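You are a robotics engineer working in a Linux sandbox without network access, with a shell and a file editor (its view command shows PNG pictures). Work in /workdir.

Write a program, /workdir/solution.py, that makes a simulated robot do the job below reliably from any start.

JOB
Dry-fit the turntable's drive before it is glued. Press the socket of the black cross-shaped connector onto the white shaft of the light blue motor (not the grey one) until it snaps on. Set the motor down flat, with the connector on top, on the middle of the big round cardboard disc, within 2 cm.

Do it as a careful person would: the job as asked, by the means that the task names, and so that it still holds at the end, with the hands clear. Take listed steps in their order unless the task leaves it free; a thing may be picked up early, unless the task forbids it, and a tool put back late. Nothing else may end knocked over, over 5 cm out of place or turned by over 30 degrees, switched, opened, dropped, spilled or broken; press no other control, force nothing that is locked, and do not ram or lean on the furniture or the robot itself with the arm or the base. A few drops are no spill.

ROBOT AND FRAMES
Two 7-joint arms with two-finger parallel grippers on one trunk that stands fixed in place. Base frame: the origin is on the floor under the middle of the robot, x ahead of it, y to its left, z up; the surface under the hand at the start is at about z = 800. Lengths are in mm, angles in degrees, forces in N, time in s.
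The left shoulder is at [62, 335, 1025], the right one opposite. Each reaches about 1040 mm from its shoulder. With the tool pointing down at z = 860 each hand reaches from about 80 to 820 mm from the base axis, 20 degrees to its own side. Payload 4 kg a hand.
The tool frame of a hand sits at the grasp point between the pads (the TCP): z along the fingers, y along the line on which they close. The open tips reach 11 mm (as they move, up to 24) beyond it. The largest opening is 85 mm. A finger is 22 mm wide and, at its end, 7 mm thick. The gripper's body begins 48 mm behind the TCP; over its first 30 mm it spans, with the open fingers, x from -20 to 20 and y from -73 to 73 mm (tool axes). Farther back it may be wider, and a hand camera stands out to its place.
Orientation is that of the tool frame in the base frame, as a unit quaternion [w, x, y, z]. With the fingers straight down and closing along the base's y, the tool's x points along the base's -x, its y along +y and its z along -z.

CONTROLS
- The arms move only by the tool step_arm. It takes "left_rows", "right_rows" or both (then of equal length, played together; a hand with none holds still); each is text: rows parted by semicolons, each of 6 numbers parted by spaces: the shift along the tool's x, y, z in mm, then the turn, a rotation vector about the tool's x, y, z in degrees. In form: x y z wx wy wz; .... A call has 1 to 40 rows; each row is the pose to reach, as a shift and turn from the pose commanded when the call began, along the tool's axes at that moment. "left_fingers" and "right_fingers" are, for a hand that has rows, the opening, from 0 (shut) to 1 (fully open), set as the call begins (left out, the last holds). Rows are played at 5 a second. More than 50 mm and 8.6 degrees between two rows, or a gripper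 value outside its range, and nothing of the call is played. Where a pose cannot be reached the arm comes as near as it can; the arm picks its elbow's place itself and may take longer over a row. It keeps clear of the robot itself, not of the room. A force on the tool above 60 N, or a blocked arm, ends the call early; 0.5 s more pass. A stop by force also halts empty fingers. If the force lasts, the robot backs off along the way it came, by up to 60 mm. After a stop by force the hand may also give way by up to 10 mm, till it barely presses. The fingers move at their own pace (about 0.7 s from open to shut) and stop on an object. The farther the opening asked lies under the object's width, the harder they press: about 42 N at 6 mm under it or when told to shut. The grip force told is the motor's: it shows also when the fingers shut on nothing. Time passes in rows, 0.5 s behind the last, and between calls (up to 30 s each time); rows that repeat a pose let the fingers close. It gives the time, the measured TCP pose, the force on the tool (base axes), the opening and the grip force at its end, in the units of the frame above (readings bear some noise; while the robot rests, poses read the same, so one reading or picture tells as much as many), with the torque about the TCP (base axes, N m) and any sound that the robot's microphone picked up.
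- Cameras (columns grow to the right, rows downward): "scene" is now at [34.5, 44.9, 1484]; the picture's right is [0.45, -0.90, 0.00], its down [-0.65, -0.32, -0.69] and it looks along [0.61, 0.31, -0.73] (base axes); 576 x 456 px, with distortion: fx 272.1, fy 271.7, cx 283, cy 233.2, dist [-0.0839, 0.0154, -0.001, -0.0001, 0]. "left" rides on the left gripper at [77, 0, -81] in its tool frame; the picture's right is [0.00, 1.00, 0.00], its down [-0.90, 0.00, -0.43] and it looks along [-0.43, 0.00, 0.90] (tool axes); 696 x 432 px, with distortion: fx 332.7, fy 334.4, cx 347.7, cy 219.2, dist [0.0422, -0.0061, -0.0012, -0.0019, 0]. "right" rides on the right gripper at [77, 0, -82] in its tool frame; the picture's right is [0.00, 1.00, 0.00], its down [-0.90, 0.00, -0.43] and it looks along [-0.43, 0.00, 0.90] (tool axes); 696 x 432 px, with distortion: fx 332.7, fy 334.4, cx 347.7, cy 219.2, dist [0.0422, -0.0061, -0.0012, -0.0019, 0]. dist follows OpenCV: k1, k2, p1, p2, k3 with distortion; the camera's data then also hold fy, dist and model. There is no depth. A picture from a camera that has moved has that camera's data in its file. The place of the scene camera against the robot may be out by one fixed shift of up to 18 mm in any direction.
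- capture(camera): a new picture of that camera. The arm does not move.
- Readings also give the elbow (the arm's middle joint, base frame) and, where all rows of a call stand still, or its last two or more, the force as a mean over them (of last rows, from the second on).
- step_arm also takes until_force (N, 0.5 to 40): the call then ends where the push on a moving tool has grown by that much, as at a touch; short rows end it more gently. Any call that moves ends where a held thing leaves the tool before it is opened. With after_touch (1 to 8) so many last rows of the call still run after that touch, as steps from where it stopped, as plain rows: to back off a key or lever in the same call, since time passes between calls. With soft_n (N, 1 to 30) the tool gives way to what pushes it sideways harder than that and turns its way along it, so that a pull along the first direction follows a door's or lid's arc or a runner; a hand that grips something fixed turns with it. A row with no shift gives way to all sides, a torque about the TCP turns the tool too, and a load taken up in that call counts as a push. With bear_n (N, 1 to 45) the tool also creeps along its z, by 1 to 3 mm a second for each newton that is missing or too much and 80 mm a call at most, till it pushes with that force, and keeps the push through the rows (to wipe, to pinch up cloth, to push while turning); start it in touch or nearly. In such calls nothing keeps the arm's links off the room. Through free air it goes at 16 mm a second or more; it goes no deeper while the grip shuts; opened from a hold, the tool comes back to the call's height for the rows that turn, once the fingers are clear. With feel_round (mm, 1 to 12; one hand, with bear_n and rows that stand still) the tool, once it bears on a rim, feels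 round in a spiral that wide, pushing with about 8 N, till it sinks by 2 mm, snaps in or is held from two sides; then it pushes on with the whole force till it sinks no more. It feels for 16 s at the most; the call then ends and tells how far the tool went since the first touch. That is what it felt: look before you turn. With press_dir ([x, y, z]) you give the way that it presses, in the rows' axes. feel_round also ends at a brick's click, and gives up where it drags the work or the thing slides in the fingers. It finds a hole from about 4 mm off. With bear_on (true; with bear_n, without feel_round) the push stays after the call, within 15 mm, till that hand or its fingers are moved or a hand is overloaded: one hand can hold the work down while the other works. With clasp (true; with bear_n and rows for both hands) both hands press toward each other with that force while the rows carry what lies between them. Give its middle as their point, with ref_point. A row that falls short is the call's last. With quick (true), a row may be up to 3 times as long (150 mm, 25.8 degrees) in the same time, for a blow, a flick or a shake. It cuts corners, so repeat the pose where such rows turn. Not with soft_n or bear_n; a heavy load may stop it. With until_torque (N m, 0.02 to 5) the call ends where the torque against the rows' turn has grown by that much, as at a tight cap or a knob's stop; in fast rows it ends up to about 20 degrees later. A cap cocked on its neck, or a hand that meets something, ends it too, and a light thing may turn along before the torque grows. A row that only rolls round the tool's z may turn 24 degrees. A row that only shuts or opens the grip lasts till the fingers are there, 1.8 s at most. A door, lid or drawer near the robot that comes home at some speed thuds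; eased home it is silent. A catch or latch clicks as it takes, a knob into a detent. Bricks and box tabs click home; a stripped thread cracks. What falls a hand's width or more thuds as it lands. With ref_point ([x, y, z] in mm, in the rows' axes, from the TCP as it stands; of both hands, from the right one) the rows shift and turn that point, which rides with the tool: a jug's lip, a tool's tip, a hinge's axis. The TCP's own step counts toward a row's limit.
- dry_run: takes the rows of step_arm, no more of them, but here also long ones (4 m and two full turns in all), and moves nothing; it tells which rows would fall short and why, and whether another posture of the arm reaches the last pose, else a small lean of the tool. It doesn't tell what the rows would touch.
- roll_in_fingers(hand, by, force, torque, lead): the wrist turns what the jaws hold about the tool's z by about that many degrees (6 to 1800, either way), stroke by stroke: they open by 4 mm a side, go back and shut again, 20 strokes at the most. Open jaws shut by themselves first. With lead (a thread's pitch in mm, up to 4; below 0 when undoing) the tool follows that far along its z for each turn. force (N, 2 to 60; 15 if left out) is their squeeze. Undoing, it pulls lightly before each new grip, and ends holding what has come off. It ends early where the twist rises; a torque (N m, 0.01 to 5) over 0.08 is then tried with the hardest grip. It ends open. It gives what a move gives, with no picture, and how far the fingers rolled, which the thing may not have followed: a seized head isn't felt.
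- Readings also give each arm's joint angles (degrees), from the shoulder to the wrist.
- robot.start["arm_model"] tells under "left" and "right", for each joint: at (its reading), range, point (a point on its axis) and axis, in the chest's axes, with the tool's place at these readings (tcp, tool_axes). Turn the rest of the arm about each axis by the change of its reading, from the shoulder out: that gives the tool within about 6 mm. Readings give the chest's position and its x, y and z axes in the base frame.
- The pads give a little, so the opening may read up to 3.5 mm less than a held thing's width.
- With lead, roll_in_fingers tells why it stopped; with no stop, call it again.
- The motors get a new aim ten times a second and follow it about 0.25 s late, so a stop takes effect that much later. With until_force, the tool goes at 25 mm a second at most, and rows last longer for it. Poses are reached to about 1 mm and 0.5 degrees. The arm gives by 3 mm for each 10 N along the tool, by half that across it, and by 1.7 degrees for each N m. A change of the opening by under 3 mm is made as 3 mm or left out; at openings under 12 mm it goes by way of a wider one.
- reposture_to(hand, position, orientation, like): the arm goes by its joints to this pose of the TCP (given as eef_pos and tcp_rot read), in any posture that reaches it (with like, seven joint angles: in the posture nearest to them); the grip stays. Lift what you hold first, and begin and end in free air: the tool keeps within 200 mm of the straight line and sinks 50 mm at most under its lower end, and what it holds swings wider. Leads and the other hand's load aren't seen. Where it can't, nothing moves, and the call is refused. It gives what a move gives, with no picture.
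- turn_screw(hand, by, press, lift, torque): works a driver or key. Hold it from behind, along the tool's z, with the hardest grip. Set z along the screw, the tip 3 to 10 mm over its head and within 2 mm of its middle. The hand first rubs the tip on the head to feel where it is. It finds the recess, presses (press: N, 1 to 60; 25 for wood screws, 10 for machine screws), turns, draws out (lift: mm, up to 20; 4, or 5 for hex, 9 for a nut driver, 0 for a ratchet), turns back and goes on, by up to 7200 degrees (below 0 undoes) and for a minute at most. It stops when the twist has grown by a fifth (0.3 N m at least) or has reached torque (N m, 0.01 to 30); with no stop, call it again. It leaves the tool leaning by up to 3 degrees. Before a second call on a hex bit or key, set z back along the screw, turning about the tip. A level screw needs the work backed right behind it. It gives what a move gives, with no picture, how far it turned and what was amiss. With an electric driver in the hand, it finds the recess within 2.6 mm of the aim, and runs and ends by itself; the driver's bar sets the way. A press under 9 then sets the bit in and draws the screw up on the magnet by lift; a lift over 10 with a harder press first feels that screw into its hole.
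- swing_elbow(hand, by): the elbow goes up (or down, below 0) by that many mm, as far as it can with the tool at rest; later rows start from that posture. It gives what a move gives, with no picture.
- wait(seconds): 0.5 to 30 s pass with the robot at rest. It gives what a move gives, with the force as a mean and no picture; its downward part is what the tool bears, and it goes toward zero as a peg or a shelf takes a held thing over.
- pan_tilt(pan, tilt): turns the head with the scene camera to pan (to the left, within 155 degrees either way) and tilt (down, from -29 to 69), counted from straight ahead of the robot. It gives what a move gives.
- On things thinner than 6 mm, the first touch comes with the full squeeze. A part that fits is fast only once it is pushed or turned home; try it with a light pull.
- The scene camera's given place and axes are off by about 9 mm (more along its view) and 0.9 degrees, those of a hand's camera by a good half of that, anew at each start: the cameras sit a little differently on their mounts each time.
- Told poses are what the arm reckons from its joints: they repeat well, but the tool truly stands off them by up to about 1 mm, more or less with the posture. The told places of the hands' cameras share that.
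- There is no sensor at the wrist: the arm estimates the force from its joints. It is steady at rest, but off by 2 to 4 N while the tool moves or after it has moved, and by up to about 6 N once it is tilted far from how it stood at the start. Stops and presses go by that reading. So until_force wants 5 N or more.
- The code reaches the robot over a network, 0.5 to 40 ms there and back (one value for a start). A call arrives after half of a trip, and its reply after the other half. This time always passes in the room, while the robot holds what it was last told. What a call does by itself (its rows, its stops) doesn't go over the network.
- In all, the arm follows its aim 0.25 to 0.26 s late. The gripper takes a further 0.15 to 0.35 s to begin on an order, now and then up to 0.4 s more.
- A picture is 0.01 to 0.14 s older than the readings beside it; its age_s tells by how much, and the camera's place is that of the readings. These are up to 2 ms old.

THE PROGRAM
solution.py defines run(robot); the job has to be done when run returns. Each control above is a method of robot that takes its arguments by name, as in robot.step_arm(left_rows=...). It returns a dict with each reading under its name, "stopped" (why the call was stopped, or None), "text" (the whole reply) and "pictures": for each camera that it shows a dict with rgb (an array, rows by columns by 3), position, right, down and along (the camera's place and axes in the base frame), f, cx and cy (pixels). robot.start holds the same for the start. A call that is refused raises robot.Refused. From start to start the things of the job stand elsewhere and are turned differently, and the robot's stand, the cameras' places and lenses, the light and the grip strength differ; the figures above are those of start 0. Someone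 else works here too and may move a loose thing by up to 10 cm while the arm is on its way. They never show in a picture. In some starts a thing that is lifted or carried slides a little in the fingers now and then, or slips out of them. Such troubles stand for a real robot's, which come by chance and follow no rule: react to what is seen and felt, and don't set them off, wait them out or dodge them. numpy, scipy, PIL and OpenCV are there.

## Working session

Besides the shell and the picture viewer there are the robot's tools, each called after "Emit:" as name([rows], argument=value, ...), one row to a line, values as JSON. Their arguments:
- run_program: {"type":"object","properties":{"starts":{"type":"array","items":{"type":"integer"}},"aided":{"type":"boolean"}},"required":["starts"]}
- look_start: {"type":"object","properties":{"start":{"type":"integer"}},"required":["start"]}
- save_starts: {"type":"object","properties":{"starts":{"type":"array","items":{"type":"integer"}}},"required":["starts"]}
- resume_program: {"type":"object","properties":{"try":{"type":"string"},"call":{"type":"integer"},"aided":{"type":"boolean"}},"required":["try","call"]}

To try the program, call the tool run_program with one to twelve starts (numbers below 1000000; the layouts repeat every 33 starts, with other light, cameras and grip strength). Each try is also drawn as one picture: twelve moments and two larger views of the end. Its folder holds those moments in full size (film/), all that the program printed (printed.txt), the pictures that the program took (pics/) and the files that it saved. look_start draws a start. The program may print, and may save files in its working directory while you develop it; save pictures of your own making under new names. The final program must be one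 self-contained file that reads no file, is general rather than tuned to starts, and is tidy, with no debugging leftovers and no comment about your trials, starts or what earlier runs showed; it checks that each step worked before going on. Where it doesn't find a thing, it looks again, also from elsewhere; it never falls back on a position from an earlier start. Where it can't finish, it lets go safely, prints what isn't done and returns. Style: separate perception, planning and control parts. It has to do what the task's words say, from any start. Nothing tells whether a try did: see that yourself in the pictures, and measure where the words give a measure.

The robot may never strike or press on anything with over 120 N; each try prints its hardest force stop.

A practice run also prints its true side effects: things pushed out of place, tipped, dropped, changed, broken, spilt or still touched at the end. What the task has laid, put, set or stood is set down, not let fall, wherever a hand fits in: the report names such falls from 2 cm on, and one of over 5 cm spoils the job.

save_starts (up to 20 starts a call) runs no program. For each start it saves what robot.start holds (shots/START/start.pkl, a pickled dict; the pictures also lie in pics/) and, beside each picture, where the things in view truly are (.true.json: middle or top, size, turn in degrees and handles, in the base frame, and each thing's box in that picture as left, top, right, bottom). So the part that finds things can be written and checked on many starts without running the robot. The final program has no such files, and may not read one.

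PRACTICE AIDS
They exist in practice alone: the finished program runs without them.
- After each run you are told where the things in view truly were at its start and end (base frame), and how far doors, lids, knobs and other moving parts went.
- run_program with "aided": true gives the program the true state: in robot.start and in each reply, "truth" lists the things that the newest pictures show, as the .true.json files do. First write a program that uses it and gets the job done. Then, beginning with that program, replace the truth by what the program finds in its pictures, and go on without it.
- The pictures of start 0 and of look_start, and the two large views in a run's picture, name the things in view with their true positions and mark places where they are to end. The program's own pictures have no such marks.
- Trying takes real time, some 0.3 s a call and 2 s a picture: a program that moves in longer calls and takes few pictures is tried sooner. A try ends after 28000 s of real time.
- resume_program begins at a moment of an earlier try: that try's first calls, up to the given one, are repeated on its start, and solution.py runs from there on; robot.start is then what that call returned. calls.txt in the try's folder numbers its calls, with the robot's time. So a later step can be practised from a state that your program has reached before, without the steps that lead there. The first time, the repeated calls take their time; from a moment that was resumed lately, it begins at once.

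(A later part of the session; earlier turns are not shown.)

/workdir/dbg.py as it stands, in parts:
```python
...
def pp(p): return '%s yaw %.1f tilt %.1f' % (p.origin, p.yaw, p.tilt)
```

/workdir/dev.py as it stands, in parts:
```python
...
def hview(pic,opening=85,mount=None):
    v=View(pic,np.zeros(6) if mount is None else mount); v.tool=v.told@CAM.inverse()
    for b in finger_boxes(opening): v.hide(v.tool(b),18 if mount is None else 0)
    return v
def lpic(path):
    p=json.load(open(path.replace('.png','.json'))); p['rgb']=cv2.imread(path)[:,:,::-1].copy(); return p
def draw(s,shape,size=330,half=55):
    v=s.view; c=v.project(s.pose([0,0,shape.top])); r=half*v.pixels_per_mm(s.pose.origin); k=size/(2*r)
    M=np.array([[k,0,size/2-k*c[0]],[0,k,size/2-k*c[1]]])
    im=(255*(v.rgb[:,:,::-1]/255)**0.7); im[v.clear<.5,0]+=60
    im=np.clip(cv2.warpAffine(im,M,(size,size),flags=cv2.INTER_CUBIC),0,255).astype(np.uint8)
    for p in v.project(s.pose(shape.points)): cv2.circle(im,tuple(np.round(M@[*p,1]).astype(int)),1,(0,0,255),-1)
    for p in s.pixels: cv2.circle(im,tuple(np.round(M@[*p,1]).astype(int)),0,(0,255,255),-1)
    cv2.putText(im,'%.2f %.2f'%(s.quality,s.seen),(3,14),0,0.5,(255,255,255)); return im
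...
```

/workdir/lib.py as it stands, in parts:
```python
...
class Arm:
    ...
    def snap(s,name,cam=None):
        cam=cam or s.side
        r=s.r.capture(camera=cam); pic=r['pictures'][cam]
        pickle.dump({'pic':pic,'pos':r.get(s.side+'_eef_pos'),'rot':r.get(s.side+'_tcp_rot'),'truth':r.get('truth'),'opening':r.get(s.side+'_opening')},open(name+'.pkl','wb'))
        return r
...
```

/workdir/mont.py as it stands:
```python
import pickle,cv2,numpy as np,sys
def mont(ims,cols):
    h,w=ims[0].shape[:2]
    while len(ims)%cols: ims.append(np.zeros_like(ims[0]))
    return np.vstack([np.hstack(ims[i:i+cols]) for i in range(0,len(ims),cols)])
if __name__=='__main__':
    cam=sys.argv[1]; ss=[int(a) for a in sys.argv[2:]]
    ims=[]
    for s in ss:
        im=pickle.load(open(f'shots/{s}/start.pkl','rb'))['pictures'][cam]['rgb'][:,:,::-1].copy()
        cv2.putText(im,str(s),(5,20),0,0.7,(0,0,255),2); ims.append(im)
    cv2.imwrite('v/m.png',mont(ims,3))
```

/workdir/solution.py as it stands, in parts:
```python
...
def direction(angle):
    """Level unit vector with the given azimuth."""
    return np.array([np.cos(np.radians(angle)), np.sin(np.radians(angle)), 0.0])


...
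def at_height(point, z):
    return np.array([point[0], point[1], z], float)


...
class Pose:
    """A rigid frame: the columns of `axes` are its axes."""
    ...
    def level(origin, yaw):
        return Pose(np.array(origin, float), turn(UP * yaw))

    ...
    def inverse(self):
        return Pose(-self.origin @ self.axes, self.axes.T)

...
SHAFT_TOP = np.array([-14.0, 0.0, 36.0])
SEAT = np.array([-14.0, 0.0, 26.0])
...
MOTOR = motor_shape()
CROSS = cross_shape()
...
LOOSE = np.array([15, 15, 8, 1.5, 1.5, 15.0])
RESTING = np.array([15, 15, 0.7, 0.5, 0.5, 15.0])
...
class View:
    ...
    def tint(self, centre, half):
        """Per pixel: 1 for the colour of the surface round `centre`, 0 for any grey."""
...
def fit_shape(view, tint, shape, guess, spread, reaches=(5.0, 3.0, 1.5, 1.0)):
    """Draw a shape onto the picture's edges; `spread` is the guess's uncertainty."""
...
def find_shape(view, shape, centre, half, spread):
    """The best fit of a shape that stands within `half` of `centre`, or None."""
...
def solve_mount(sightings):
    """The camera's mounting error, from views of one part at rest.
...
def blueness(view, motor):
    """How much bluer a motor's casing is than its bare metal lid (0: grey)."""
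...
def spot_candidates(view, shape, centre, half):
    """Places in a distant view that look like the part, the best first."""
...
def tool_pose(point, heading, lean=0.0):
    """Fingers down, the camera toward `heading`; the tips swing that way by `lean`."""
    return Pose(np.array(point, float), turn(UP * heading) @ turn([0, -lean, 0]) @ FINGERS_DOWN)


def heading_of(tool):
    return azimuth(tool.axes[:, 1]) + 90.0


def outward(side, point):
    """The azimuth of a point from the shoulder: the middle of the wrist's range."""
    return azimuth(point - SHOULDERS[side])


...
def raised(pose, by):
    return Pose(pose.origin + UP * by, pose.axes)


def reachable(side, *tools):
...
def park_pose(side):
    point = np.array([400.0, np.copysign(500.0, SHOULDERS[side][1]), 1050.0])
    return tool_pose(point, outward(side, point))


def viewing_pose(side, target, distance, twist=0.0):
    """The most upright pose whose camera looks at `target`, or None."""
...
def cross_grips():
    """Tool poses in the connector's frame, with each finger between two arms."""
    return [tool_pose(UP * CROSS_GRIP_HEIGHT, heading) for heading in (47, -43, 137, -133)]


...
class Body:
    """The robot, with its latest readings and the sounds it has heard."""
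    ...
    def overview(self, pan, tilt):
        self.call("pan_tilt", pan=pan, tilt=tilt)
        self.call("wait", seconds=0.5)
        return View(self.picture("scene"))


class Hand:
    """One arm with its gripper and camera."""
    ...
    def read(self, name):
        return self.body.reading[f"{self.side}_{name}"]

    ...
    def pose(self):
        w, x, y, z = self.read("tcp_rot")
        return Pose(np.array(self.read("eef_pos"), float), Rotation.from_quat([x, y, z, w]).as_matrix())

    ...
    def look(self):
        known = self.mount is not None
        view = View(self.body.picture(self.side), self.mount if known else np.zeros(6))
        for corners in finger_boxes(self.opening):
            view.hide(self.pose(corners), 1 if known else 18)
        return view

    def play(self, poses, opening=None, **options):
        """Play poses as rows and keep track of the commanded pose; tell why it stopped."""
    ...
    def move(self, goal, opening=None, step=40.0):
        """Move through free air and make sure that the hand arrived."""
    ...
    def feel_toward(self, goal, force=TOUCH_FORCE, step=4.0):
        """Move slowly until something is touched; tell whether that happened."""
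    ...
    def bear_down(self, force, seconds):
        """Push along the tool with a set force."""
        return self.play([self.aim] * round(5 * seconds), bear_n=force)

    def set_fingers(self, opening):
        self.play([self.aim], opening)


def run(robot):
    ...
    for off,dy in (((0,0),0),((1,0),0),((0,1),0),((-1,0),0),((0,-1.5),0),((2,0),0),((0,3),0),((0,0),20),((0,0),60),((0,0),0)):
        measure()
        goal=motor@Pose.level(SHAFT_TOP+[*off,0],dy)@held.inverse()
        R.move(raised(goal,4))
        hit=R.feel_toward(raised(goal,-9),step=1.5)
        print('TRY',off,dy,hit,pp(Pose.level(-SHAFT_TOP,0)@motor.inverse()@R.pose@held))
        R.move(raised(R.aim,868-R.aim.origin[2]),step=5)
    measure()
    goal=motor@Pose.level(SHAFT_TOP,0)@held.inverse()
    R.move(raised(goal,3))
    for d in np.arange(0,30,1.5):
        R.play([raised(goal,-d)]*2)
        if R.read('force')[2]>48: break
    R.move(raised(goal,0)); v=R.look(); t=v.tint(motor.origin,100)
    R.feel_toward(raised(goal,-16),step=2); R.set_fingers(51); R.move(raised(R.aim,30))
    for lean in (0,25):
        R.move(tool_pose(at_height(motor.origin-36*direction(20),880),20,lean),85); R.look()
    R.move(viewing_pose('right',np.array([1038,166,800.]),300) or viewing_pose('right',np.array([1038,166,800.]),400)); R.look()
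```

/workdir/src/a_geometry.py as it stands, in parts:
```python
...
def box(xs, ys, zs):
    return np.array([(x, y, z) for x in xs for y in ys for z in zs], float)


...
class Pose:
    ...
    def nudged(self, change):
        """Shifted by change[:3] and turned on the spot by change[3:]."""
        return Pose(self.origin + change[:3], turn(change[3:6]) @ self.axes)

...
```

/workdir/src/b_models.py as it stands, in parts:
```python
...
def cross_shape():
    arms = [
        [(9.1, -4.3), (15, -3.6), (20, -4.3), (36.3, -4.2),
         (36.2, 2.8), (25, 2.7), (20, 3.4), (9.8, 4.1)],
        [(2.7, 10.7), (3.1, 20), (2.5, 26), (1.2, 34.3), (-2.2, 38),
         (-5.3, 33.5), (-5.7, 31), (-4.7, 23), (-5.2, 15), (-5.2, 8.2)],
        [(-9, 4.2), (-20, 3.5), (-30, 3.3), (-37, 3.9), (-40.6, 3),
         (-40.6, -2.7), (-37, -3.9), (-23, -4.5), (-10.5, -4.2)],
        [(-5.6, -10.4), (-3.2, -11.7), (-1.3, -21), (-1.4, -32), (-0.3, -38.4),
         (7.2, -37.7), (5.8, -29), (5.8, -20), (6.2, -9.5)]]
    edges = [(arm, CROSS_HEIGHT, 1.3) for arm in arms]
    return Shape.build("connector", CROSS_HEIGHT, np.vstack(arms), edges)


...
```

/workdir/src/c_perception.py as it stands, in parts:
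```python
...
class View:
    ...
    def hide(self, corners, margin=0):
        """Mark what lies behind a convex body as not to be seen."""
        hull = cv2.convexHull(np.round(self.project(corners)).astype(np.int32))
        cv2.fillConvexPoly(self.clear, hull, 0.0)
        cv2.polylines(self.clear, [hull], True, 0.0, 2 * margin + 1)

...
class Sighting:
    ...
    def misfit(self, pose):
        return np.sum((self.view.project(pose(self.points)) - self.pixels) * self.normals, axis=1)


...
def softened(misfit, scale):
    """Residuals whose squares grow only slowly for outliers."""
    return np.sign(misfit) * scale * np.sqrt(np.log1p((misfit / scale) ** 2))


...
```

View /workdir/v/m.png

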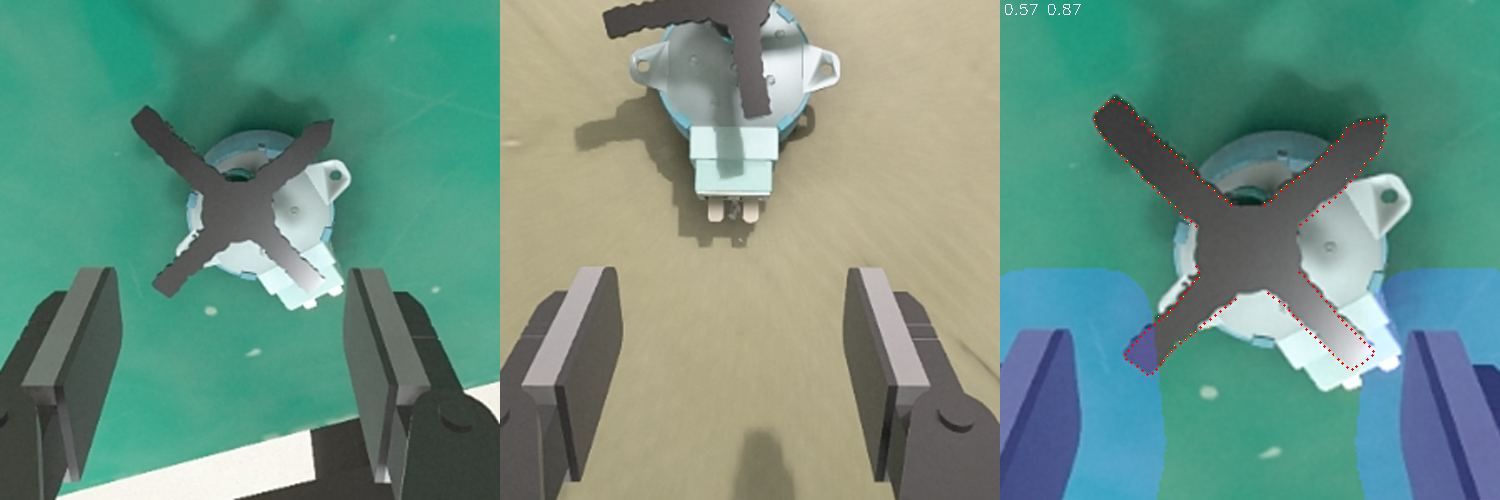

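```bash
cd /workdir
cat > p6.py <<'E'
def run(robot):
    global DEBUG
    DEBUG=False
    body=Body(robot); R=Hand(body,'right'); L=Hand(body,'left')
    L.move(park_pose('left')); R.move(park_pose('right'))
    v=body.overview(0,50); c0=np.array([620,50,800.])
    c=spot_candidates(v,CROSS,c0,500)[0]; m=spot_candidates(v,MOTOR,c0,500)[0]
    S=[]
    for d,tw in ((260,0),(170,-90),(170,0),(170,90)):
        R.move(viewing_pose('right',c,d,tw)); S.append(find_shape(R.look(),CROSS,c,130,LOOSE)); c=at_height(S[-1].pose.origin,800)
    R.mount,cross,w=solve_mount(S); print(R.mount,pp(cross),w)
    R.move(viewing_pose('right',m,200)); s=find_shape(R.look(),MOTOR,m,130,RESTING); motor=s.pose; print(pp(motor),blueness(s.view,motor))
    G=cross_grips(); g=[g for g in (G[0],G[3],G[1]) if reachable('right',cross@g,motor@g)][0]
    R.move(raised(cross@g,46),51); R.feel_toward(cross@g); R.set_fingers(0); held=R.pose.inverse()@cross
    R.move(raised(cross@g,42))
    print('held0',pp(g@held),heading_of(g),R.opening)
    def measure():
        nonlocal motor,held
        h=heading_of(motor@g)
        R.move(tool_pose(at_height(motor.origin-36*direction(h),870),h))
        v=R.look(); t=v.tint(motor.origin,100)
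        s=fit_shape(v,t,MOTOR,motor,np.array([15,15,.05,.05,.05,15])); print('  motor',pp(s.pose),'%.2f'%(s.quality),'moved',s.pose(SEAT)-motor(SEAT),end=''); motor=Pose.level(at_height(s.pose.origin,800),s.pose.yaw)
        s=fit_shape(v,t,CROSS,R.pose@held,np.array([3,3,3,5,5,5.])); held=R.pose.inverse()@s.pose; print(' held',pp(g@held),'%.2f'%(s.quality))
    rel=lambda P:Pose.level(-SHAFT_TOP,0)@motor.inverse()@P@held
    measure()
    trials=(((0,0),0,1.5),((0,0),0,2),((0,0),0,1),((0,0),0,3),((0,0),45,2),((0,0),0,2),((0,0),0,2),((0,0),0,3))
    for i,(off,dy,fr) in enumerate(trials):
        goal=motor@Pose.level(SHAFT_TOP+[*off,0],dy)@held.inverse()
        R.move(raised(goal,4))
        hit=R.feel_toward(raised(goal,-9),step=1.5)
        print('TRY',off,dy,fr,hit,pp(rel(R.pose)))
        t0=body.reading['time_s']
        R.play([R.aim]*3,bear_n=8,feel_round=fr); P=R.pose
        print('  felt %.1f s'%(body.reading['time_s']-t0),pp(rel(P)),R.read('force'),body.reading['stopped'],[(k,v) for k,v in body.reading.items() if 'touch' in k or 'heard' in k])
        if i>=5 and rel(P).origin[2]<-3: break
        R.bear_down(1,2)
        R.play([raised(R.aim,z) for z in np.linspace(0,872-R.aim.origin[2],6)]); R.aim=R.pose
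        measure(); print('  -> after',pp(rel(P)))
    DEBUG=True
    if rel(P).origin[2]>-3: return
    for f in (15,25,35,45):
        R.bear_down(f,2); print(pp(rel(R.pose)))
        if body.sounds: break
    R.bear_down(1,2); R.bear_down(1,1); R.set_fingers(51); R.play([raised(R.aim,35)]); R.aim=R.pose
    DEBUG=False
    for tw in (-100,0,100):
        h=outward('right',motor.origin)+tw
        R.move(tool_pose(at_height(motor.origin-36*direction(h),890),h),85); v=R.look()
        pickle.dump((v.rgb.astype(np.uint8),v.told.origin,v.told.axes,R.mount,motor.origin,motor.yaw),open('s%d.pkl'%tw,'wb'))
E
cat src/a_* dbg.py src/[b-e]_* p6.py > solution.py
```

```text
(no output)
```

Emit:
run_program(starts=[28], aided=true)

```text
start 28: the program ran to its end; ended at 204 s after 72 calls; force stops 0; side effects: none; picture: runs/008_start28/film.png
truly, at the start (base frame, mm): blue motor shaft middle [488.0, -5.0, 830.0], turned to 0.0 degrees (shut 0.0, open 360.0); blue turntable motor middle [466.0, -8.0, 812.0], turned -173.0 degrees; cardboard disc middle top [800.0, 0.0, 804.0], turned -90.0 degrees; black cross connector middle [546.0, -98.0, 807.0], turned -90.0 degrees; big cardboard offcut middle [695.0, 319.0, 802.0], turned -88.0 degrees; super glue tube middle [699.0, -298.0, 805.0], turned 118.0 degrees; super glue tube cap middle [726.0, -284.0, 806.0], turned 118.0 degrees
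truly, at the end (base frame, mm): blue motor shaft middle [467.0, 3.0, 830.0], turned to -0.0 degrees (shut 0.0, open 360.0); blue turntable motor middle [446.0, 4.0, 812.0], turned 179.0 degrees; cardboard disc middle top [800.0, 0.0, 804.0], turned -90.0 degrees; black cross connector middle [469.0, 2.0, 833.0], turned 177.0 degrees; cardboard disc middle [799.0, 1.0, 804.0], turned -90.0 degrees; super glue tube middle [699.0, -298.0, 805.0], turned 118.0 degrees; super glue tube cap middle [726.0, -284.0, 806.0], turned 118.0 degrees; big cardboard offcut middle [695.0, 319.0, 802.0], turned -88.0 degrees; motor lead connector middle [715.0, 616.0, 805.0], turned -32.0 degrees
truly, parts that move: blue motor shaft turns from 0 (shut) to 360 (open) degrees: 0 at the start, 0 to 0 on the way, -0 at the end
8 -5. ] yaw 1.1 tilt 0.6 [1.4, -3.3, 9.0] None [('the right tool went since the first touch', [-2.1, -1.1, -5.1])]
  motor [468.7  -7.2 800. ] yaw -174.0 tilt 0.0 0.02 moved [-4.7 -1.3  0. ] held [-0.4  0.   0.6] yaw 0.9 tilt 2.3 0.75
  -> after [-3.1 -0.2 -4.4] yaw 2.0 tilt 1.6
TRY (0, 0) 0 2 True [-0.5  0.  -4.3] yaw 0.1 tilt 0.2
  felt 17.2 s [-1.6  2.4 -5.4] yaw -0.9 tilt 0.7 [-0.9, 1.2, 3.2] None [('the right tool went since the first touch', [1.5, -2.1, -0.9])]
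  motor [465.1  -9.6 800. ] yaw -177.9 tilt 0.0 0.01 moved [-3.6 -3.4  0. ] held [-0.6 -0.2  0.1] yaw 0.8 tilt 2.0 0.73
  -> after [-5.7 -1.1 -5.9] yaw 2.8 tilt 0.7
TRY (0, 0) 0 1 False [ 0.2  0.1 -5.7] yaw -0.1 tilt 0.2
  felt 16.7 s [-0.3  1.4 -7.4] yaw 0.0 tilt 0.7 [1.2, -1.9, 7.4] None [('the right tool went since the first touch', [0.6, -1.4, -1.8])]
  motor [460.8  -0.8 800. ] yaw -175.8 tilt 0.0 0.02 moved [-4.4  9.3  0. ] held [-0.2 -0.2  0.3] yaw 0.1 tilt 1.4 0.70
  -> after [-3.6 11.  -7.2] yaw -2.7 tilt 1.5
TRY (0, 0) 0 3 False [ 0.1 -0.2 -7.3] yaw -0.0 tilt 0.2
  felt 6.4 s [-3.8 -0.1 -7.8] yaw 0.2 tilt 0.2 [0.3, 0.3, -1.4] stopped in row 3 (right hand): it sank and bears again, or is held from two sides; the commanded pose is now the measured one [('the right tool went since the first touch', [3.8, 0.1, -0.3]), ('heard', 'snap')]
  motor [456.7   7.9 800. ] yaw -173.5 tilt 0.0 0.01 moved [-4.1  9.3  0. ] held [-0.2 -0.6  0.9] yaw 0.2 tilt 1.2 0.70
  -> after [-6.9  9.3 -7.2] yaw -1.9 tilt 0.3
TRY (0, 0) 45 2 False [-0.  -0.1 -7.1] yaw 44.8 tilt 0.1
  felt 16.9 s [-1.4 -1.7 -8.7] yaw 43.7 tilt 0.3 [-0.9, -0.2, 5.5] None [('the right tool went since the first touch', [1.5, 1.6, -1.7])]
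  motor [454.3   8.1 800. ] yaw 175.1 tilt 0.0 0.00 moved [-2.3 -2.6 -0. ] held [ 0.1 -1.5  0.9] yaw -1.9 tilt 4.5 0.73
  -> after [-2.2 -5.  -8.7] yaw 53.0 tilt 4.4
TRY (0, 0) 0 2 False [-0.5  0.2 -7.3] yaw 0.2 tilt 0.0
  felt 16.9 s [ 0.2  1.1 -8.3] yaw -0.3 tilt 0.7 [2.4, -1.3, 5.3] None [('the right tool went since the first touch', [-0.9, -1.0, -0.6])]
  R t187.5 [467.4   5.3 852.4] h44 l3.6 F [0.6, -1.5, 13.9] op 33.7 {'bear_n': 15}  
[-0.1  1.5 -8.7] yaw -0.3 tilt 1.0
  R t190.0 [466.    4.6 853.2] h44 l4.0 F [-0.4, -2.3, 1.2] op 33.7 {'bear_n': 1}  
  R t191.5 [465.9   4.7 853.3] h44 l4.0 F [-0.5, -2.4, 0.8] op 33.7 {'bear_n': 1}  
  R t192.8 [465.8   4.5 852.3] h44 l4.0 F [-0.3, -1.5, -1.4] op 51.1 {'ight_fingers': 0.6}  
  R t193.6 [465.9   4.7 888.1] h44 l4.1 F [-0.2, 1.5, -0.8] op 51.1
```

```bash
cd /workdir; head -6 runs/008_start28/printed.txt | cut -c1-200; cat > t3.py <<'E'
from dev import *
ims=[]; S=[];M=[]
F=sorted(glob.glob('runs/008_start28/pics/*right.png'))
for tw,f in zip((-100,0,100),F[-3:]):
    rgb,o,a,mount,mo,my=pickle.load(open('runs/008_start28/s%d.pkl'%tw,'rb'))
    v=hview(lpic(f),85,mount); t=v.tint(np.array([454,4,800.]),100)
    m0=Pose.level([454,4,800],179)
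    c=fit_shape(v,t,CROSS,m0@Pose.level(SEAT,-2),np.array([5,5,.5,1,1,10])); S.append(c); ims.append(draw(c,CROSS,400))
    for k in range(4): v.hide(c.pose(Pose.level([0,0,0],90*k)(box((0,41),(-6,6),(10,13.4)))))
    v.hide(c.pose(box((-9,9),(-9,9),(-5,13))))
    m=fit_shape(v,t,MOTOR,m0,RESTING); M.append(m); r=m.pose.inverse()@c.pose; print(r.origin,r.yaw,r.tilt,m.quality,m.seen); ims.append(draw(m,MOTOR,400))
def joint(S):
    g=S[0].pose; return g.nudged(least_squares(lambda c:softened(np.concatenate([s.misfit(g.nudged(c)) for s in S]),.7),np.zeros(6)).x)
m=joint(M); c=joint(S); r=m.inverse()@c; print(m.origin,m.tilt,c.origin,c.tilt,r.origin,r.yaw,r.tilt)
ims+= [cv2.resize(cv2.imread(F[i])[:,130:562],(400,400)) for i in (6,7)]
cv2.imwrite('v/m.png',mont(ims,4))
E
python3 t3.py
```

```text
[ 2.9  1.2 -0.3 -0.4  0.1 -0. ] [545.3 -99.6 800. ] yaw -90.0 tilt 0.1 0.34935475078188505
[473.6  -6.1 800.4] yaw -173.6 tilt 0.6 0.2631547451019287
held0 [-0.5 -0.1 -0.3] yaw 0.1 tilt 0.2 227.0 33.7
  motor [473.4  -6.  800.4] yaw -173.3 tilt 0.5 0.90 moved [-0.1  0.1  0. ] held [-0.1  0.1 -0. ] yaw 0.7 tilt 1.4 0.93
TRY (0, 0) 0 1.5 True [0.1 0.2 0.2] yaw -0.0 tilt 0.3
  felt 17.1 s [ 1.9  0.8 -5. ] yaw 1.1 tilt 0.6 [1.4, -3.3, 9.0] None [('the right tool went since the first touch', [-2.1, -1.1, -5.1])]
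[-14.23   0.73  26.08] -1.9199598576222057 1.5254284941800407 0.8571428571428571 0.4409448818897638
[-14.13   0.73  26.23] -1.474043924681048 1.520875487018253 0.8620689655172413 0.4566929133858268
[-14.18   0.95  25.92] -1.2188240660395464 0.8366026929592613 0.8974358974358975 0.6141732283464567
[452.33   4.22 799.55] 0.08683706361110374 [466.72   2.96 825.7 ] 2.1141236538723587 [-14.45   0.88  26.15] -1.5560210564065848 2.037178090425993
```

View /workdir/v/m.png

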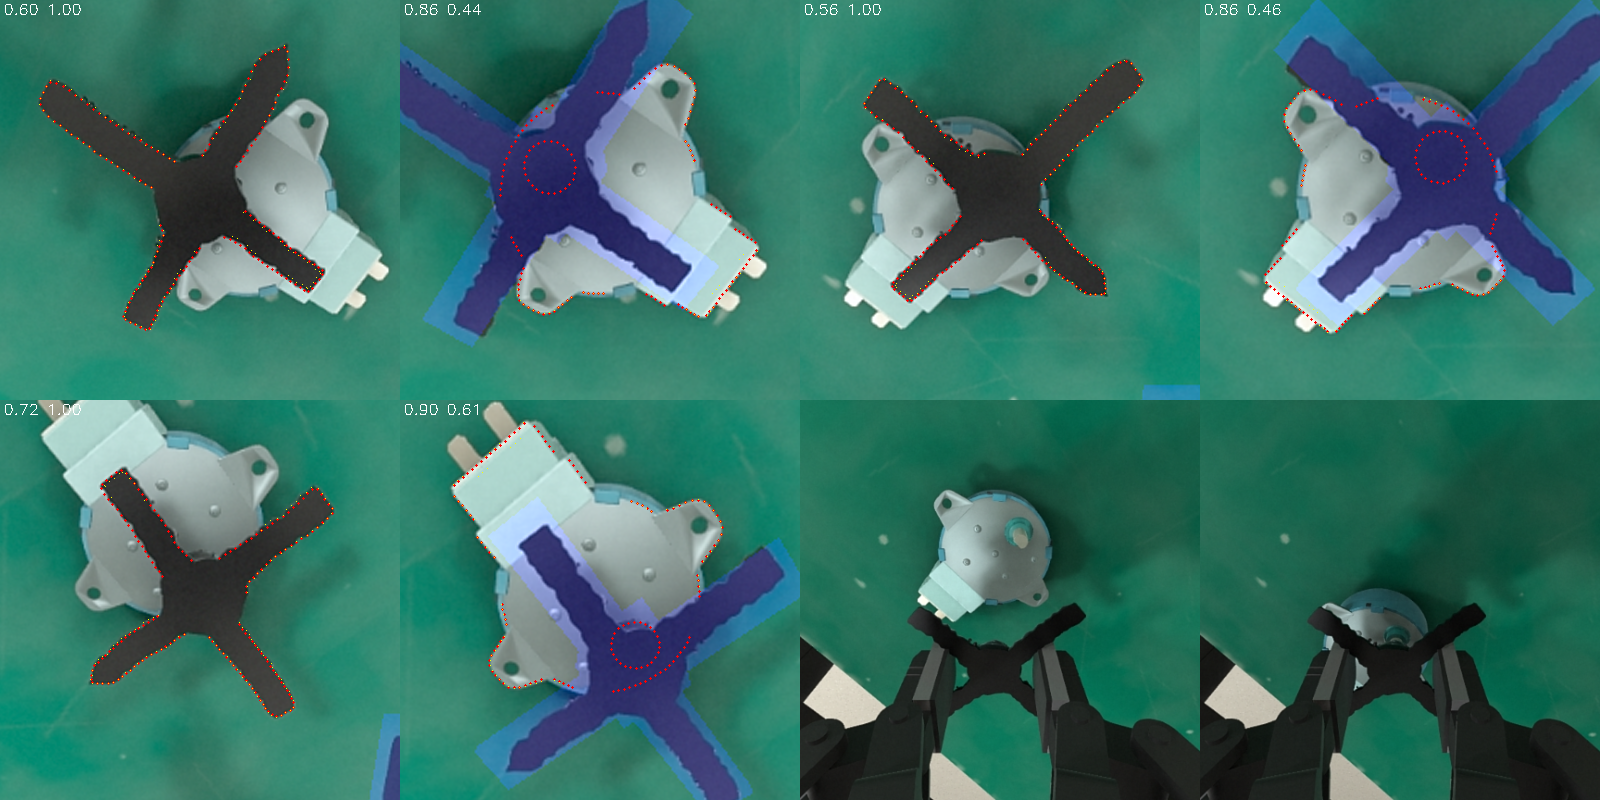

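```bash
cd /workdir
python3 - <<'E'
import re
p='src/b_models.py'; s=open(p).read()
a=s.index('    arms = ['); b=s.index('    edges = [(arm, CROSS')
f=lambda v:('%.1f'%v).replace('.0','') if abs(v-round(v))<.01 else '%.1f'%v
s=s[:a]+re.sub(r'\((-?[\d.]+), (-?[\d.]+)\)',lambda m:'(%s, %s)'%(f(float(m[1])-0.2),f(float(m[2])+0.7)),s[a:b])+s[b:]
open(p,'w').write(s)
s=open('p6.py').read()
a=s.index('    trials=')
s=s[:a]+'''    rng=np.random.default_rng(1); log=[]
    for i in range(25):
        off=rng.normal(size=2)*min(0.04*i,0.5)
        goal=motor@Pose.level(SHAFT_TOP+[*off,0],0)@held.inverse()
        if i==0: R.move(raised(goal,4))
        R.play([raised(R.aim,8 if i else 0)]+[raised(goal,z) for z in (3,3,1.5,0,-1.5,-3,-5,-5)])
        r=rel(R.pose); log.append('%s %.0fN'%(r.origin,R.read('force')[2]))
        if r.origin[2]<-2: break
    print('PECKS',len(log),' '.join(log))
    log=[]
    if r.origin[2]<-2:
        for d in np.arange(7,40,2.):
            R.play([raised(goal,-d)]); log.append('%.1f/%.0fN%s'%(rel(R.pose).origin[2],R.read('force')[2],body.reading.get('heard','')))
            if R.read('force')[2]>45: break
    print('PUSH',' '.join(log),R.opening)
    R.play([raised(goal,-10 if log else 4)]*2)
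    measure()
'''
open('p7.py','w').write(s.replace("R.move(viewing_pose('right',m,200)); s=find_shape(R.look(),MOTOR,m,130,RESTING); motor=s.pose;","R.move(viewing_pose('right',m,200)); s=find_shape(R.look(),MOTOR,m,130,RESTING); motor=Pose.level(at_height(s.pose.origin,800),s.pose.yaw);").replace('print(','P_(')+'''
def P_(*a,**k):
    with open('log.txt','a') as f: print(*a,**k,file=f)
''')
E
cat src/a_* dbg.py src/[b-e]_* p7.py > solution.py
```

```text
(no output)
```

Emit:
run_program(starts=[2,3,5,28], aided=true)

```text
start 2: the program ran to its end; ended at 104 s after 52 calls; force stops 0; side effects: connector is still touched; picture: runs/009_start2/film.png
truly, at the start (base frame, mm): blue motor shaft middle [445.0, 48.0, 830.0], turned to 0.0 degrees (shut 0.0, open 360.0); blue turntable motor middle [458.0, 66.0, 812.0], turned 54.0 degrees; cardboard disc middle top [800.0, 0.0, 804.0], turned -90.0 degrees; black cross connector middle [546.0, -98.0, 807.0], turned -90.0 degrees; super glue tube middle [699.0, -298.0, 805.0], turned 118.0 degrees; big cardboard offcut middle [695.0, 319.0, 802.0], turned -88.0 degrees; super glue tube cap middle [726.0, -284.0, 806.0], turned 118.0 degrees
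truly, at the end (base frame, mm): blue motor shaft middle [462.0, 29.0, 830.0], turned to 0.0 degrees (shut 0.0, open 360.0); blue turntable motor middle [464.0, 50.0, 812.0], turned 85.0 degrees; cardboard disc middle top [800.0, 0.0, 804.0], turned -90.0 degrees; black cross connector middle [457.0, 24.0, 847.0], turned 54.0 degrees; cardboard disc middle [799.0, 0.0, 804.0], turned -90.0 degrees; big cardboard offcut middle [695.0, 319.0, 802.0], turned -88.0 degrees; super glue tube middle [699.0, -298.0, 805.0], turned 118.0 degrees; super glue tube cap middle [726.0, -284.0, 806.0], turned 118.0 degrees; motor lead connector middle [715.0, 616.0, 805.0], turned -32.0 degrees
truly, parts that move: blue motor shaft turns from 0 (shut) to 360 (open) degrees: 0 at the start, 0 to 0 on the way, 0 at the end

start 3: the program ran to its end; ended at 105 s after 52 calls; force stops 0; side effects: connector is still touched; picture: runs/009_start3/film.png
truly, at the start (base frame, mm): blue motor shaft middle [528.0, 43.0, 830.0], turned to 0.0 degrees (shut 0.0, open 360.0); blue turntable motor middle [507.0, 38.0, 812.0], turned -167.0 degrees; cardboard disc middle top [800.0, -50.0, 804.0], turned -90.0 degrees; black cross connector middle [546.0, -148.0, 807.0], turned -90.0 degrees; super glue tube middle [699.0, -348.0, 805.0], turned 118.0 degrees; super glue tube cap middle [726.0, -334.0, 806.0], turned 118.0 degrees; big cardboard offcut middle [695.0, 269.0, 802.0], turned -88.0 degrees; pencil middle [725.0, -475.0, 804.0], turned -76.0 degrees; middle black plastic scrap middle [835.0, -338.0, 801.0], turned -115.0 degrees; cardboard disc middle [799.0, -49.0, 804.0], turned -90.0 degrees
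truly, at the end (base frame, mm): blue motor shaft middle [529.0, 41.0, 830.0], turned to 0.0 degrees (shut 0.0, open 360.0); blue turntable motor middle [508.0, 37.0, 812.0], turned -170.0 degrees; cardboard disc middle top [800.0, -50.0, 804.0], turned -90.0 degrees; black cross connector middle [498.0, 9.0, 851.0], turned -167.0 degrees; cardboard disc middle [799.0, -49.0, 804.0], turned -90.0 degrees; big cardboard offcut middle [695.0, 269.0, 802.0], turned -88.0 degrees; motor lead connector middle [715.0, 566.0, 805.0], turned -32.0 degrees; super glue tube middle [699.0, -348.0, 805.0], turned 118.0 degrees; motor lead middle [678.0, 722.0, 811.0]
truly, parts that move: blue motor shaft turns from 0 (shut) to 360 (open) degrees: 0 at the start, 0 to 0 on the way, 0 at the end

start 5: the program ran to its end; ended at 104 s after 52 calls; force stops 0; side effects: connector is still touched; picture: runs/009_start5/film.png
truly, at the start (base frame, mm): blue motor shaft middle [475.0, 13.0, 830.0], turned to 0.0 degrees (shut 0.0, open 360.0); blue turntable motor middle [492.0, 28.0, 812.0], turned 42.0 degrees; cardboard disc middle top [800.0, 0.0, 804.0], turned -90.0 degrees; big cardboard offcut middle [695.0, 319.0, 802.0], turned -88.0 degrees; black cross connector middle [546.0, -98.0, 807.0], turned -90.0 degrees; super glue tube middle [699.0, -298.0, 805.0], turned 118.0 degrees; super glue tube cap middle [726.0, -284.0, 806.0], turned 118.0 degrees
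truly, at the end (base frame, mm): blue motor shaft middle [475.0, 13.0, 830.0], turned to 0.0 degrees (shut 0.0, open 360.0); blue turntable motor middle [491.0, 27.0, 812.0], turned 42.0 degrees; black cross connector middle [483.0, -14.0, 851.0], turned 42.0 degrees; cardboard disc middle [799.0, 1.0, 804.0], turned -90.0 degrees; super glue tube middle [699.0, -298.0, 805.0], turned 118.0 degrees; big cardboard offcut middle [695.0, 319.0, 802.0], turned -88.0 degrees; motor lead connector middle [715.0, 616.0, 805.0], turned -32.0 degrees
truly, parts that move: blue motor shaft turns from 0 (shut) to 360 (open) degrees: 0 at the start, 0 to 0 on the way, 0 at the end

start 28: the program ran to its end; ended at 105 s after 52 calls; force stops 0; side effects: connector is still touched; motor doesn't lie flat; picture: runs/009_start28/film.png
truly, at the start (base frame, mm): blue motor shaft middle [488.0, -5.0, 830.0], turned to 0.0 degrees (shut 0.0, open 360.0); blue turntable motor middle [466.0, -8.0, 812.0], turned -173.0 degrees; cardboard disc middle top [800.0, 0.0, 804.0], turned -90.0 degrees; black cross connector middle [546.0, -98.0, 807.0], turned -90.0 degrees; big cardboard offcut middle [695.0, 319.0, 802.0], turned -88.0 degrees; super glue tube middle [699.0, -298.0, 805.0], turned 118.0 degrees; super glue tube cap middle [726.0, -284.0, 806.0], turned 118.0 degrees
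truly, at the end (base frame, mm): blue motor shaft middle [454.0, -36.0, 840.0], turned to -0.0 degrees (shut 0.0, open 360.0); blue turntable motor middle [438.0, -36.0, 817.0], turned -178.0 degrees; cardboard disc middle top [800.0, 0.0, 804.0], turned -90.0 degrees; black cross connector middle [455.0, -36.0, 851.0], turned -173.0 degrees; cardboard disc middle [799.0, 1.0, 804.0], turned -90.0 degrees; super glue tube middle [699.0, -298.0, 805.0], turned 118.0 degrees; super glue tube cap middle [726.0, -284.0, 806.0], turned 118.0 degrees; big cardboard offcut middle [695.0, 319.0, 802.0], turned -88.0 degrees; motor lead connector middle [715.0, 616.0, 805.0], turned -32.0 degrees
truly, parts that move: blue motor shaft turns from 0 (shut) to 360 (open) degrees: 0 at the start, 0 to 0 on the way, -0 at the end
```

```bash
cd /workdir; tail -n 20 runs/0{09,10,11,12}*/log.txt
```

```text
==> runs/009_start2/log.txt <==
[-5.8  1.  11.6  0.2  0.1 -0. ] [545.1 -99.6 800.1] yaw -90.2 tilt 0.1 0.33808887563374757
[453.   61.1 800. ] yaw 53.4 tilt 0.0 0.31852734088897705
held0 [ 0.2 -0.1 -0.2] yaw -0.1 tilt 0.1 47.0 33.7
  motor [453.  61. 800.] yaw 53.6 tilt 0.0 0.83 moved [ 0.  -0.1  0. ] held [ 0.6  0.8 -3.8] yaw -0.0 tilt 0.8 0.87
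PECKS 25 [ 0.6 -0.1 -1.5] 5N [-0.  -0.1 -1.5] 7N [-0.3  0.1 -1.2] 6N [-0.3  0.1 -1.2] 6N [-0.2 -0.  -1.2] 5N [ 0.  -0.1 -1.2] 6N [ 0.2 -0.1 -1.2] 5N [ 0.2 -0.2 -1.1] 6N [ 0.1 -0.1 -1.2] 6N [ 0.2 -0.1 -1.2] 4N [ 0.2 -0.1 -1.2] 6N [ 0.9  0.5 -1.1] 7N [-0.9 -0.7 -1.2] 6N [ 0.1 -0.3 -1.3] 5N [ 0.  -0.3 -1.2] 8N [ 1.3 -0.3 -1.2] 6N [ 0.2  1.3 -1.1] 6N [ 0.3  0.5 -1.1] 6N [-0.2 -1.  -1.2] 6N [ 0.3 -0.2 -1. ] 6N [-0.7 -0.3 -1.4] 6N [ 0.3 -0.5 -1.5] 7N [ 0.1 -0.4 -1.4] 6N [ 0.1 -0.4 -1.5] 8N [ 0.2  0.3 -1.3] 6N
PUSH  33.7
  motor [455.9  54.  800. ] yaw 72.0 tilt 0.0 0.09 moved [ 6.9 -9.   0. ] held [ 0.3  0.9 -3.6] yaw -1.3 tilt 2.2 0.90

==> runs/009_start28/log.txt <==
[ 2.8  1.3 -0.3 -0.4  0.1  0. ] [544.6 -99.8 800. ] yaw -90.0 tilt 0.1 0.33542482359409953
[473.6  -6.  800. ] yaw -173.5 tilt 0.0 0.26463425159454346
held0 [-0.3  0.5 -0.3] yaw -0.2 tilt 0.1 227.0 33.7
  motor [473.8  -6.2 800. ] yaw -173.2 tilt 0.0 0.91 moved [ 0.3 -0.1  0. ] held [-0.1 -0.5  0.1] yaw 0.6 tilt 1.4 0.91
PECKS 25 [ 0.1  0.4 -0.4] 8N [-0.6  0.1 -1.9] 5N [-0.5 -0.2 -1.7] 5N [-0.7 -0.1 -1.7] 4N [-0.6 -0.  -1.7] 4N [ 0.   0.1 -1.8] 3N [-1.1  0.1 -1.6] 4N [ 0.1 -0.3 -1.5] 5N [-0.3 -0.4 -1.5] 3N [-0.8 -0.2 -1.5] 7N [-0.5 -0.1 -1.6] 4N [ 0.1  0.9 -1.6] 5N [-2.  -0.8 -1.5] 3N [-0.8 -0.2 -1.9] 5N [-0.1 -0.2 -1.8] 3N [ 0.6 -0.5 -1.7] 4N [-0.9  0.7 -1.6] 4N [-0.3  0.3 -1.6] 3N [-0.7 -0.7 -1.6] 5N [-0.2  0.1 -1.7] 4N [-1.2 -0.1 -1.6] 5N [-0.9 -0.4 -1.6] 5N [-0.9 -0.1 -1.5] 4N [-0.6 -0.1 -1.8] 4N [-0.   0.2 -1.7] 4N
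PUSH  33.7
  motor [474.9   0.1 800. ] yaw 171.2 tilt 0.0 0.02 moved [ 1.   2.5 -0. ] held [-0.  -0.9  0.1] yaw 0.1 tilt 1.4 0.79

==> runs/009_start3/log.txt <==
[ 2.9  1.1  3.7 -0.1 -0.1  0.1] [ 545.1 -150.6  800. ] yaw -90.4 tilt 0.1 0.40724488078306936
[514.1  40.4 800. ] yaw -167.2 tilt 0.0 0.26556694507598877
held0 [ 0.2 -0.   0.1] yaw 0.1 tilt 0.1 227.0 33.6
  motor [514.5  40.2 800. ] yaw -167.0 tilt 0.0 0.87 moved [ 0.4 -0.1  0. ] held [-0.6 -0.3 -0. ] yaw 0.3 tilt 1.5 0.91
PECKS 25 [-0.   0.1 -0.7] 7N [-0.3  0.1  0.1] 9N [-0.3  0.1  0.1] 8N [-0.3 -0.   0.1] 8N [-0.6 -0.4  0.1] 8N [-0.2  0.3  0.2] 9N [-0.5  0.2  0.1] 9N [-0.7 -0.2  0.1] 8N [-0.3 -0.5  0.1] 7N [-0.3 -0.1  0.1] 9N [-0.6 -0.5  0.1] 8N [0.7 0.4 0.2] 7N [-0.9 -0.7  0.1] 8N [ 0.1 -0.   0.2] 8N [-0.2 -0.3  0.2] 7N [ 0.6 -0.8 -0. ] 8N [-0.2  1.2 -0. ] 8N [-0.   0.8 -0. ] 9N [-0.2 -0.7 -0. ] 9N [-0.2  0.   0.3] 9N [-0.4 -0.2  0.3] 9N [-0.7 -0.5 -0.1] 9N [-0.1  0.  -0. ] 8N [-0.4 -0.3 -0. ] 9N [ 0.1  0.5 -0. ] 9N
PUSH  33.6
  motor [515.9  39.  800. ] yaw -170.5 tilt 0.0 0.85 moved [ 1.6 -2.1  0. ] held [-0.7 -0.5  0.1] yaw 0.4 tilt 1.7 0.96

==> runs/009_start5/log.txt <==
[-3.7 -2.   5.4 -0.3 -0.2  0. ] [544.6 -99.9 800.1] yaw -89.8 tilt 0.0 0.36413041737672885
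[485.6  23.8 800. ] yaw 42.4 tilt 0.0 0.3183406591415405
held0 [-0.1 -0.1  0.1] yaw -0.2 tilt 0.2 47.0 33.6
  motor [485.3  23.9 800. ] yaw 42.3 tilt 0.0 0.81 moved [-0.3  0.1  0. ] held [0.1 0.8 0.3] yaw -0.3 tilt 1.5 0.90
PECKS 25 [ 0.5  0.  -1.4] 9N [-0.3 -0.9  0.2] 12N [ 0.4 -0.3  0.3] 11N [ 0.2 -0.4  0.3] 10N [ 0.3 -0.5  0.3] 10N [ 0.4 -0.5  0.3] 11N [-0.4 -0.5 -0.1] 9N [-0.6 -0.4 -0.2] 9N [ 0.4 -0.3  0.4] 12N [ 0.3 -0.4  0.4] 12N [ 0.4 -0.6  0.4] 11N [0.9 0.  0.3] 11N [-1.2 -1.3  0.4] 11N [-0.6 -0.2 -0.2] 10N [-0.6 -0.2 -0.2] 10N [ 1.  -1.3  0.3] 11N [-0.4 -0.1 -0.4] 10N [-0.3  0.3 -0.5] 9N [-0.6 -1.3  0.3] 10N [ 0.1 -0.6  0.4] 9N [-0.3 -1.   0.4] 10N [-0.1 -1.   0.4] 10N [ 0.6 -0.1  0.4] 9N [-0.2  0.  -0.2] 12N [-0.1 -0.2 -0.2] 10N
PUSH  33.6
  motor [484.7  23.2 800. ] yaw 42.7 tilt 0.0 0.83 moved [-0.5 -0.7  0. ] held [-0.2  1.1  0.2] yaw -0.5 tilt 2.0 0.90tail: cannot open 'runs/010*/log.txt' for reading: No such file or directory
tail: cannot open 'runs/011*/log.txt' for reading: No such file or directory
tail: cannot open 'runs/012*/log.txt' for reading: No such file or directory
```

```bash
cd /workdir
python3 - <<'E'
s=open('p7.py').read()
a=s.index('    rng='); b=s.index('def P_')
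s=s[:a]+'''    goal=motor@Pose.level(SHAFT_TOP,0)@held.inverse()
    R.move(raised(goal,3)); log=['%s F0 %.1f'%(rel(R.pose).origin,R.read('force')[2])]
    for d in np.arange(0,40,1.5):
        R.play([raised(goal,-d)]); log.append('%.1f/%.0fN%s'%(rel(R.pose).origin[2],R.read('force')[2],body.reading.get('heard','')))
        if d==1.5: log.append(str(rel(R.pose).origin[:2]))
        if R.read('force')[2]>24: break
    P_('PUSH',' '.join(log),R.opening,rel(R.pose).origin)

'''+s[b:]
open('p8.py','w').write(s)
E
cat src/a_* dbg.py src/[b-e]_* p8.py > solution.py
```

```text
(no output)
```

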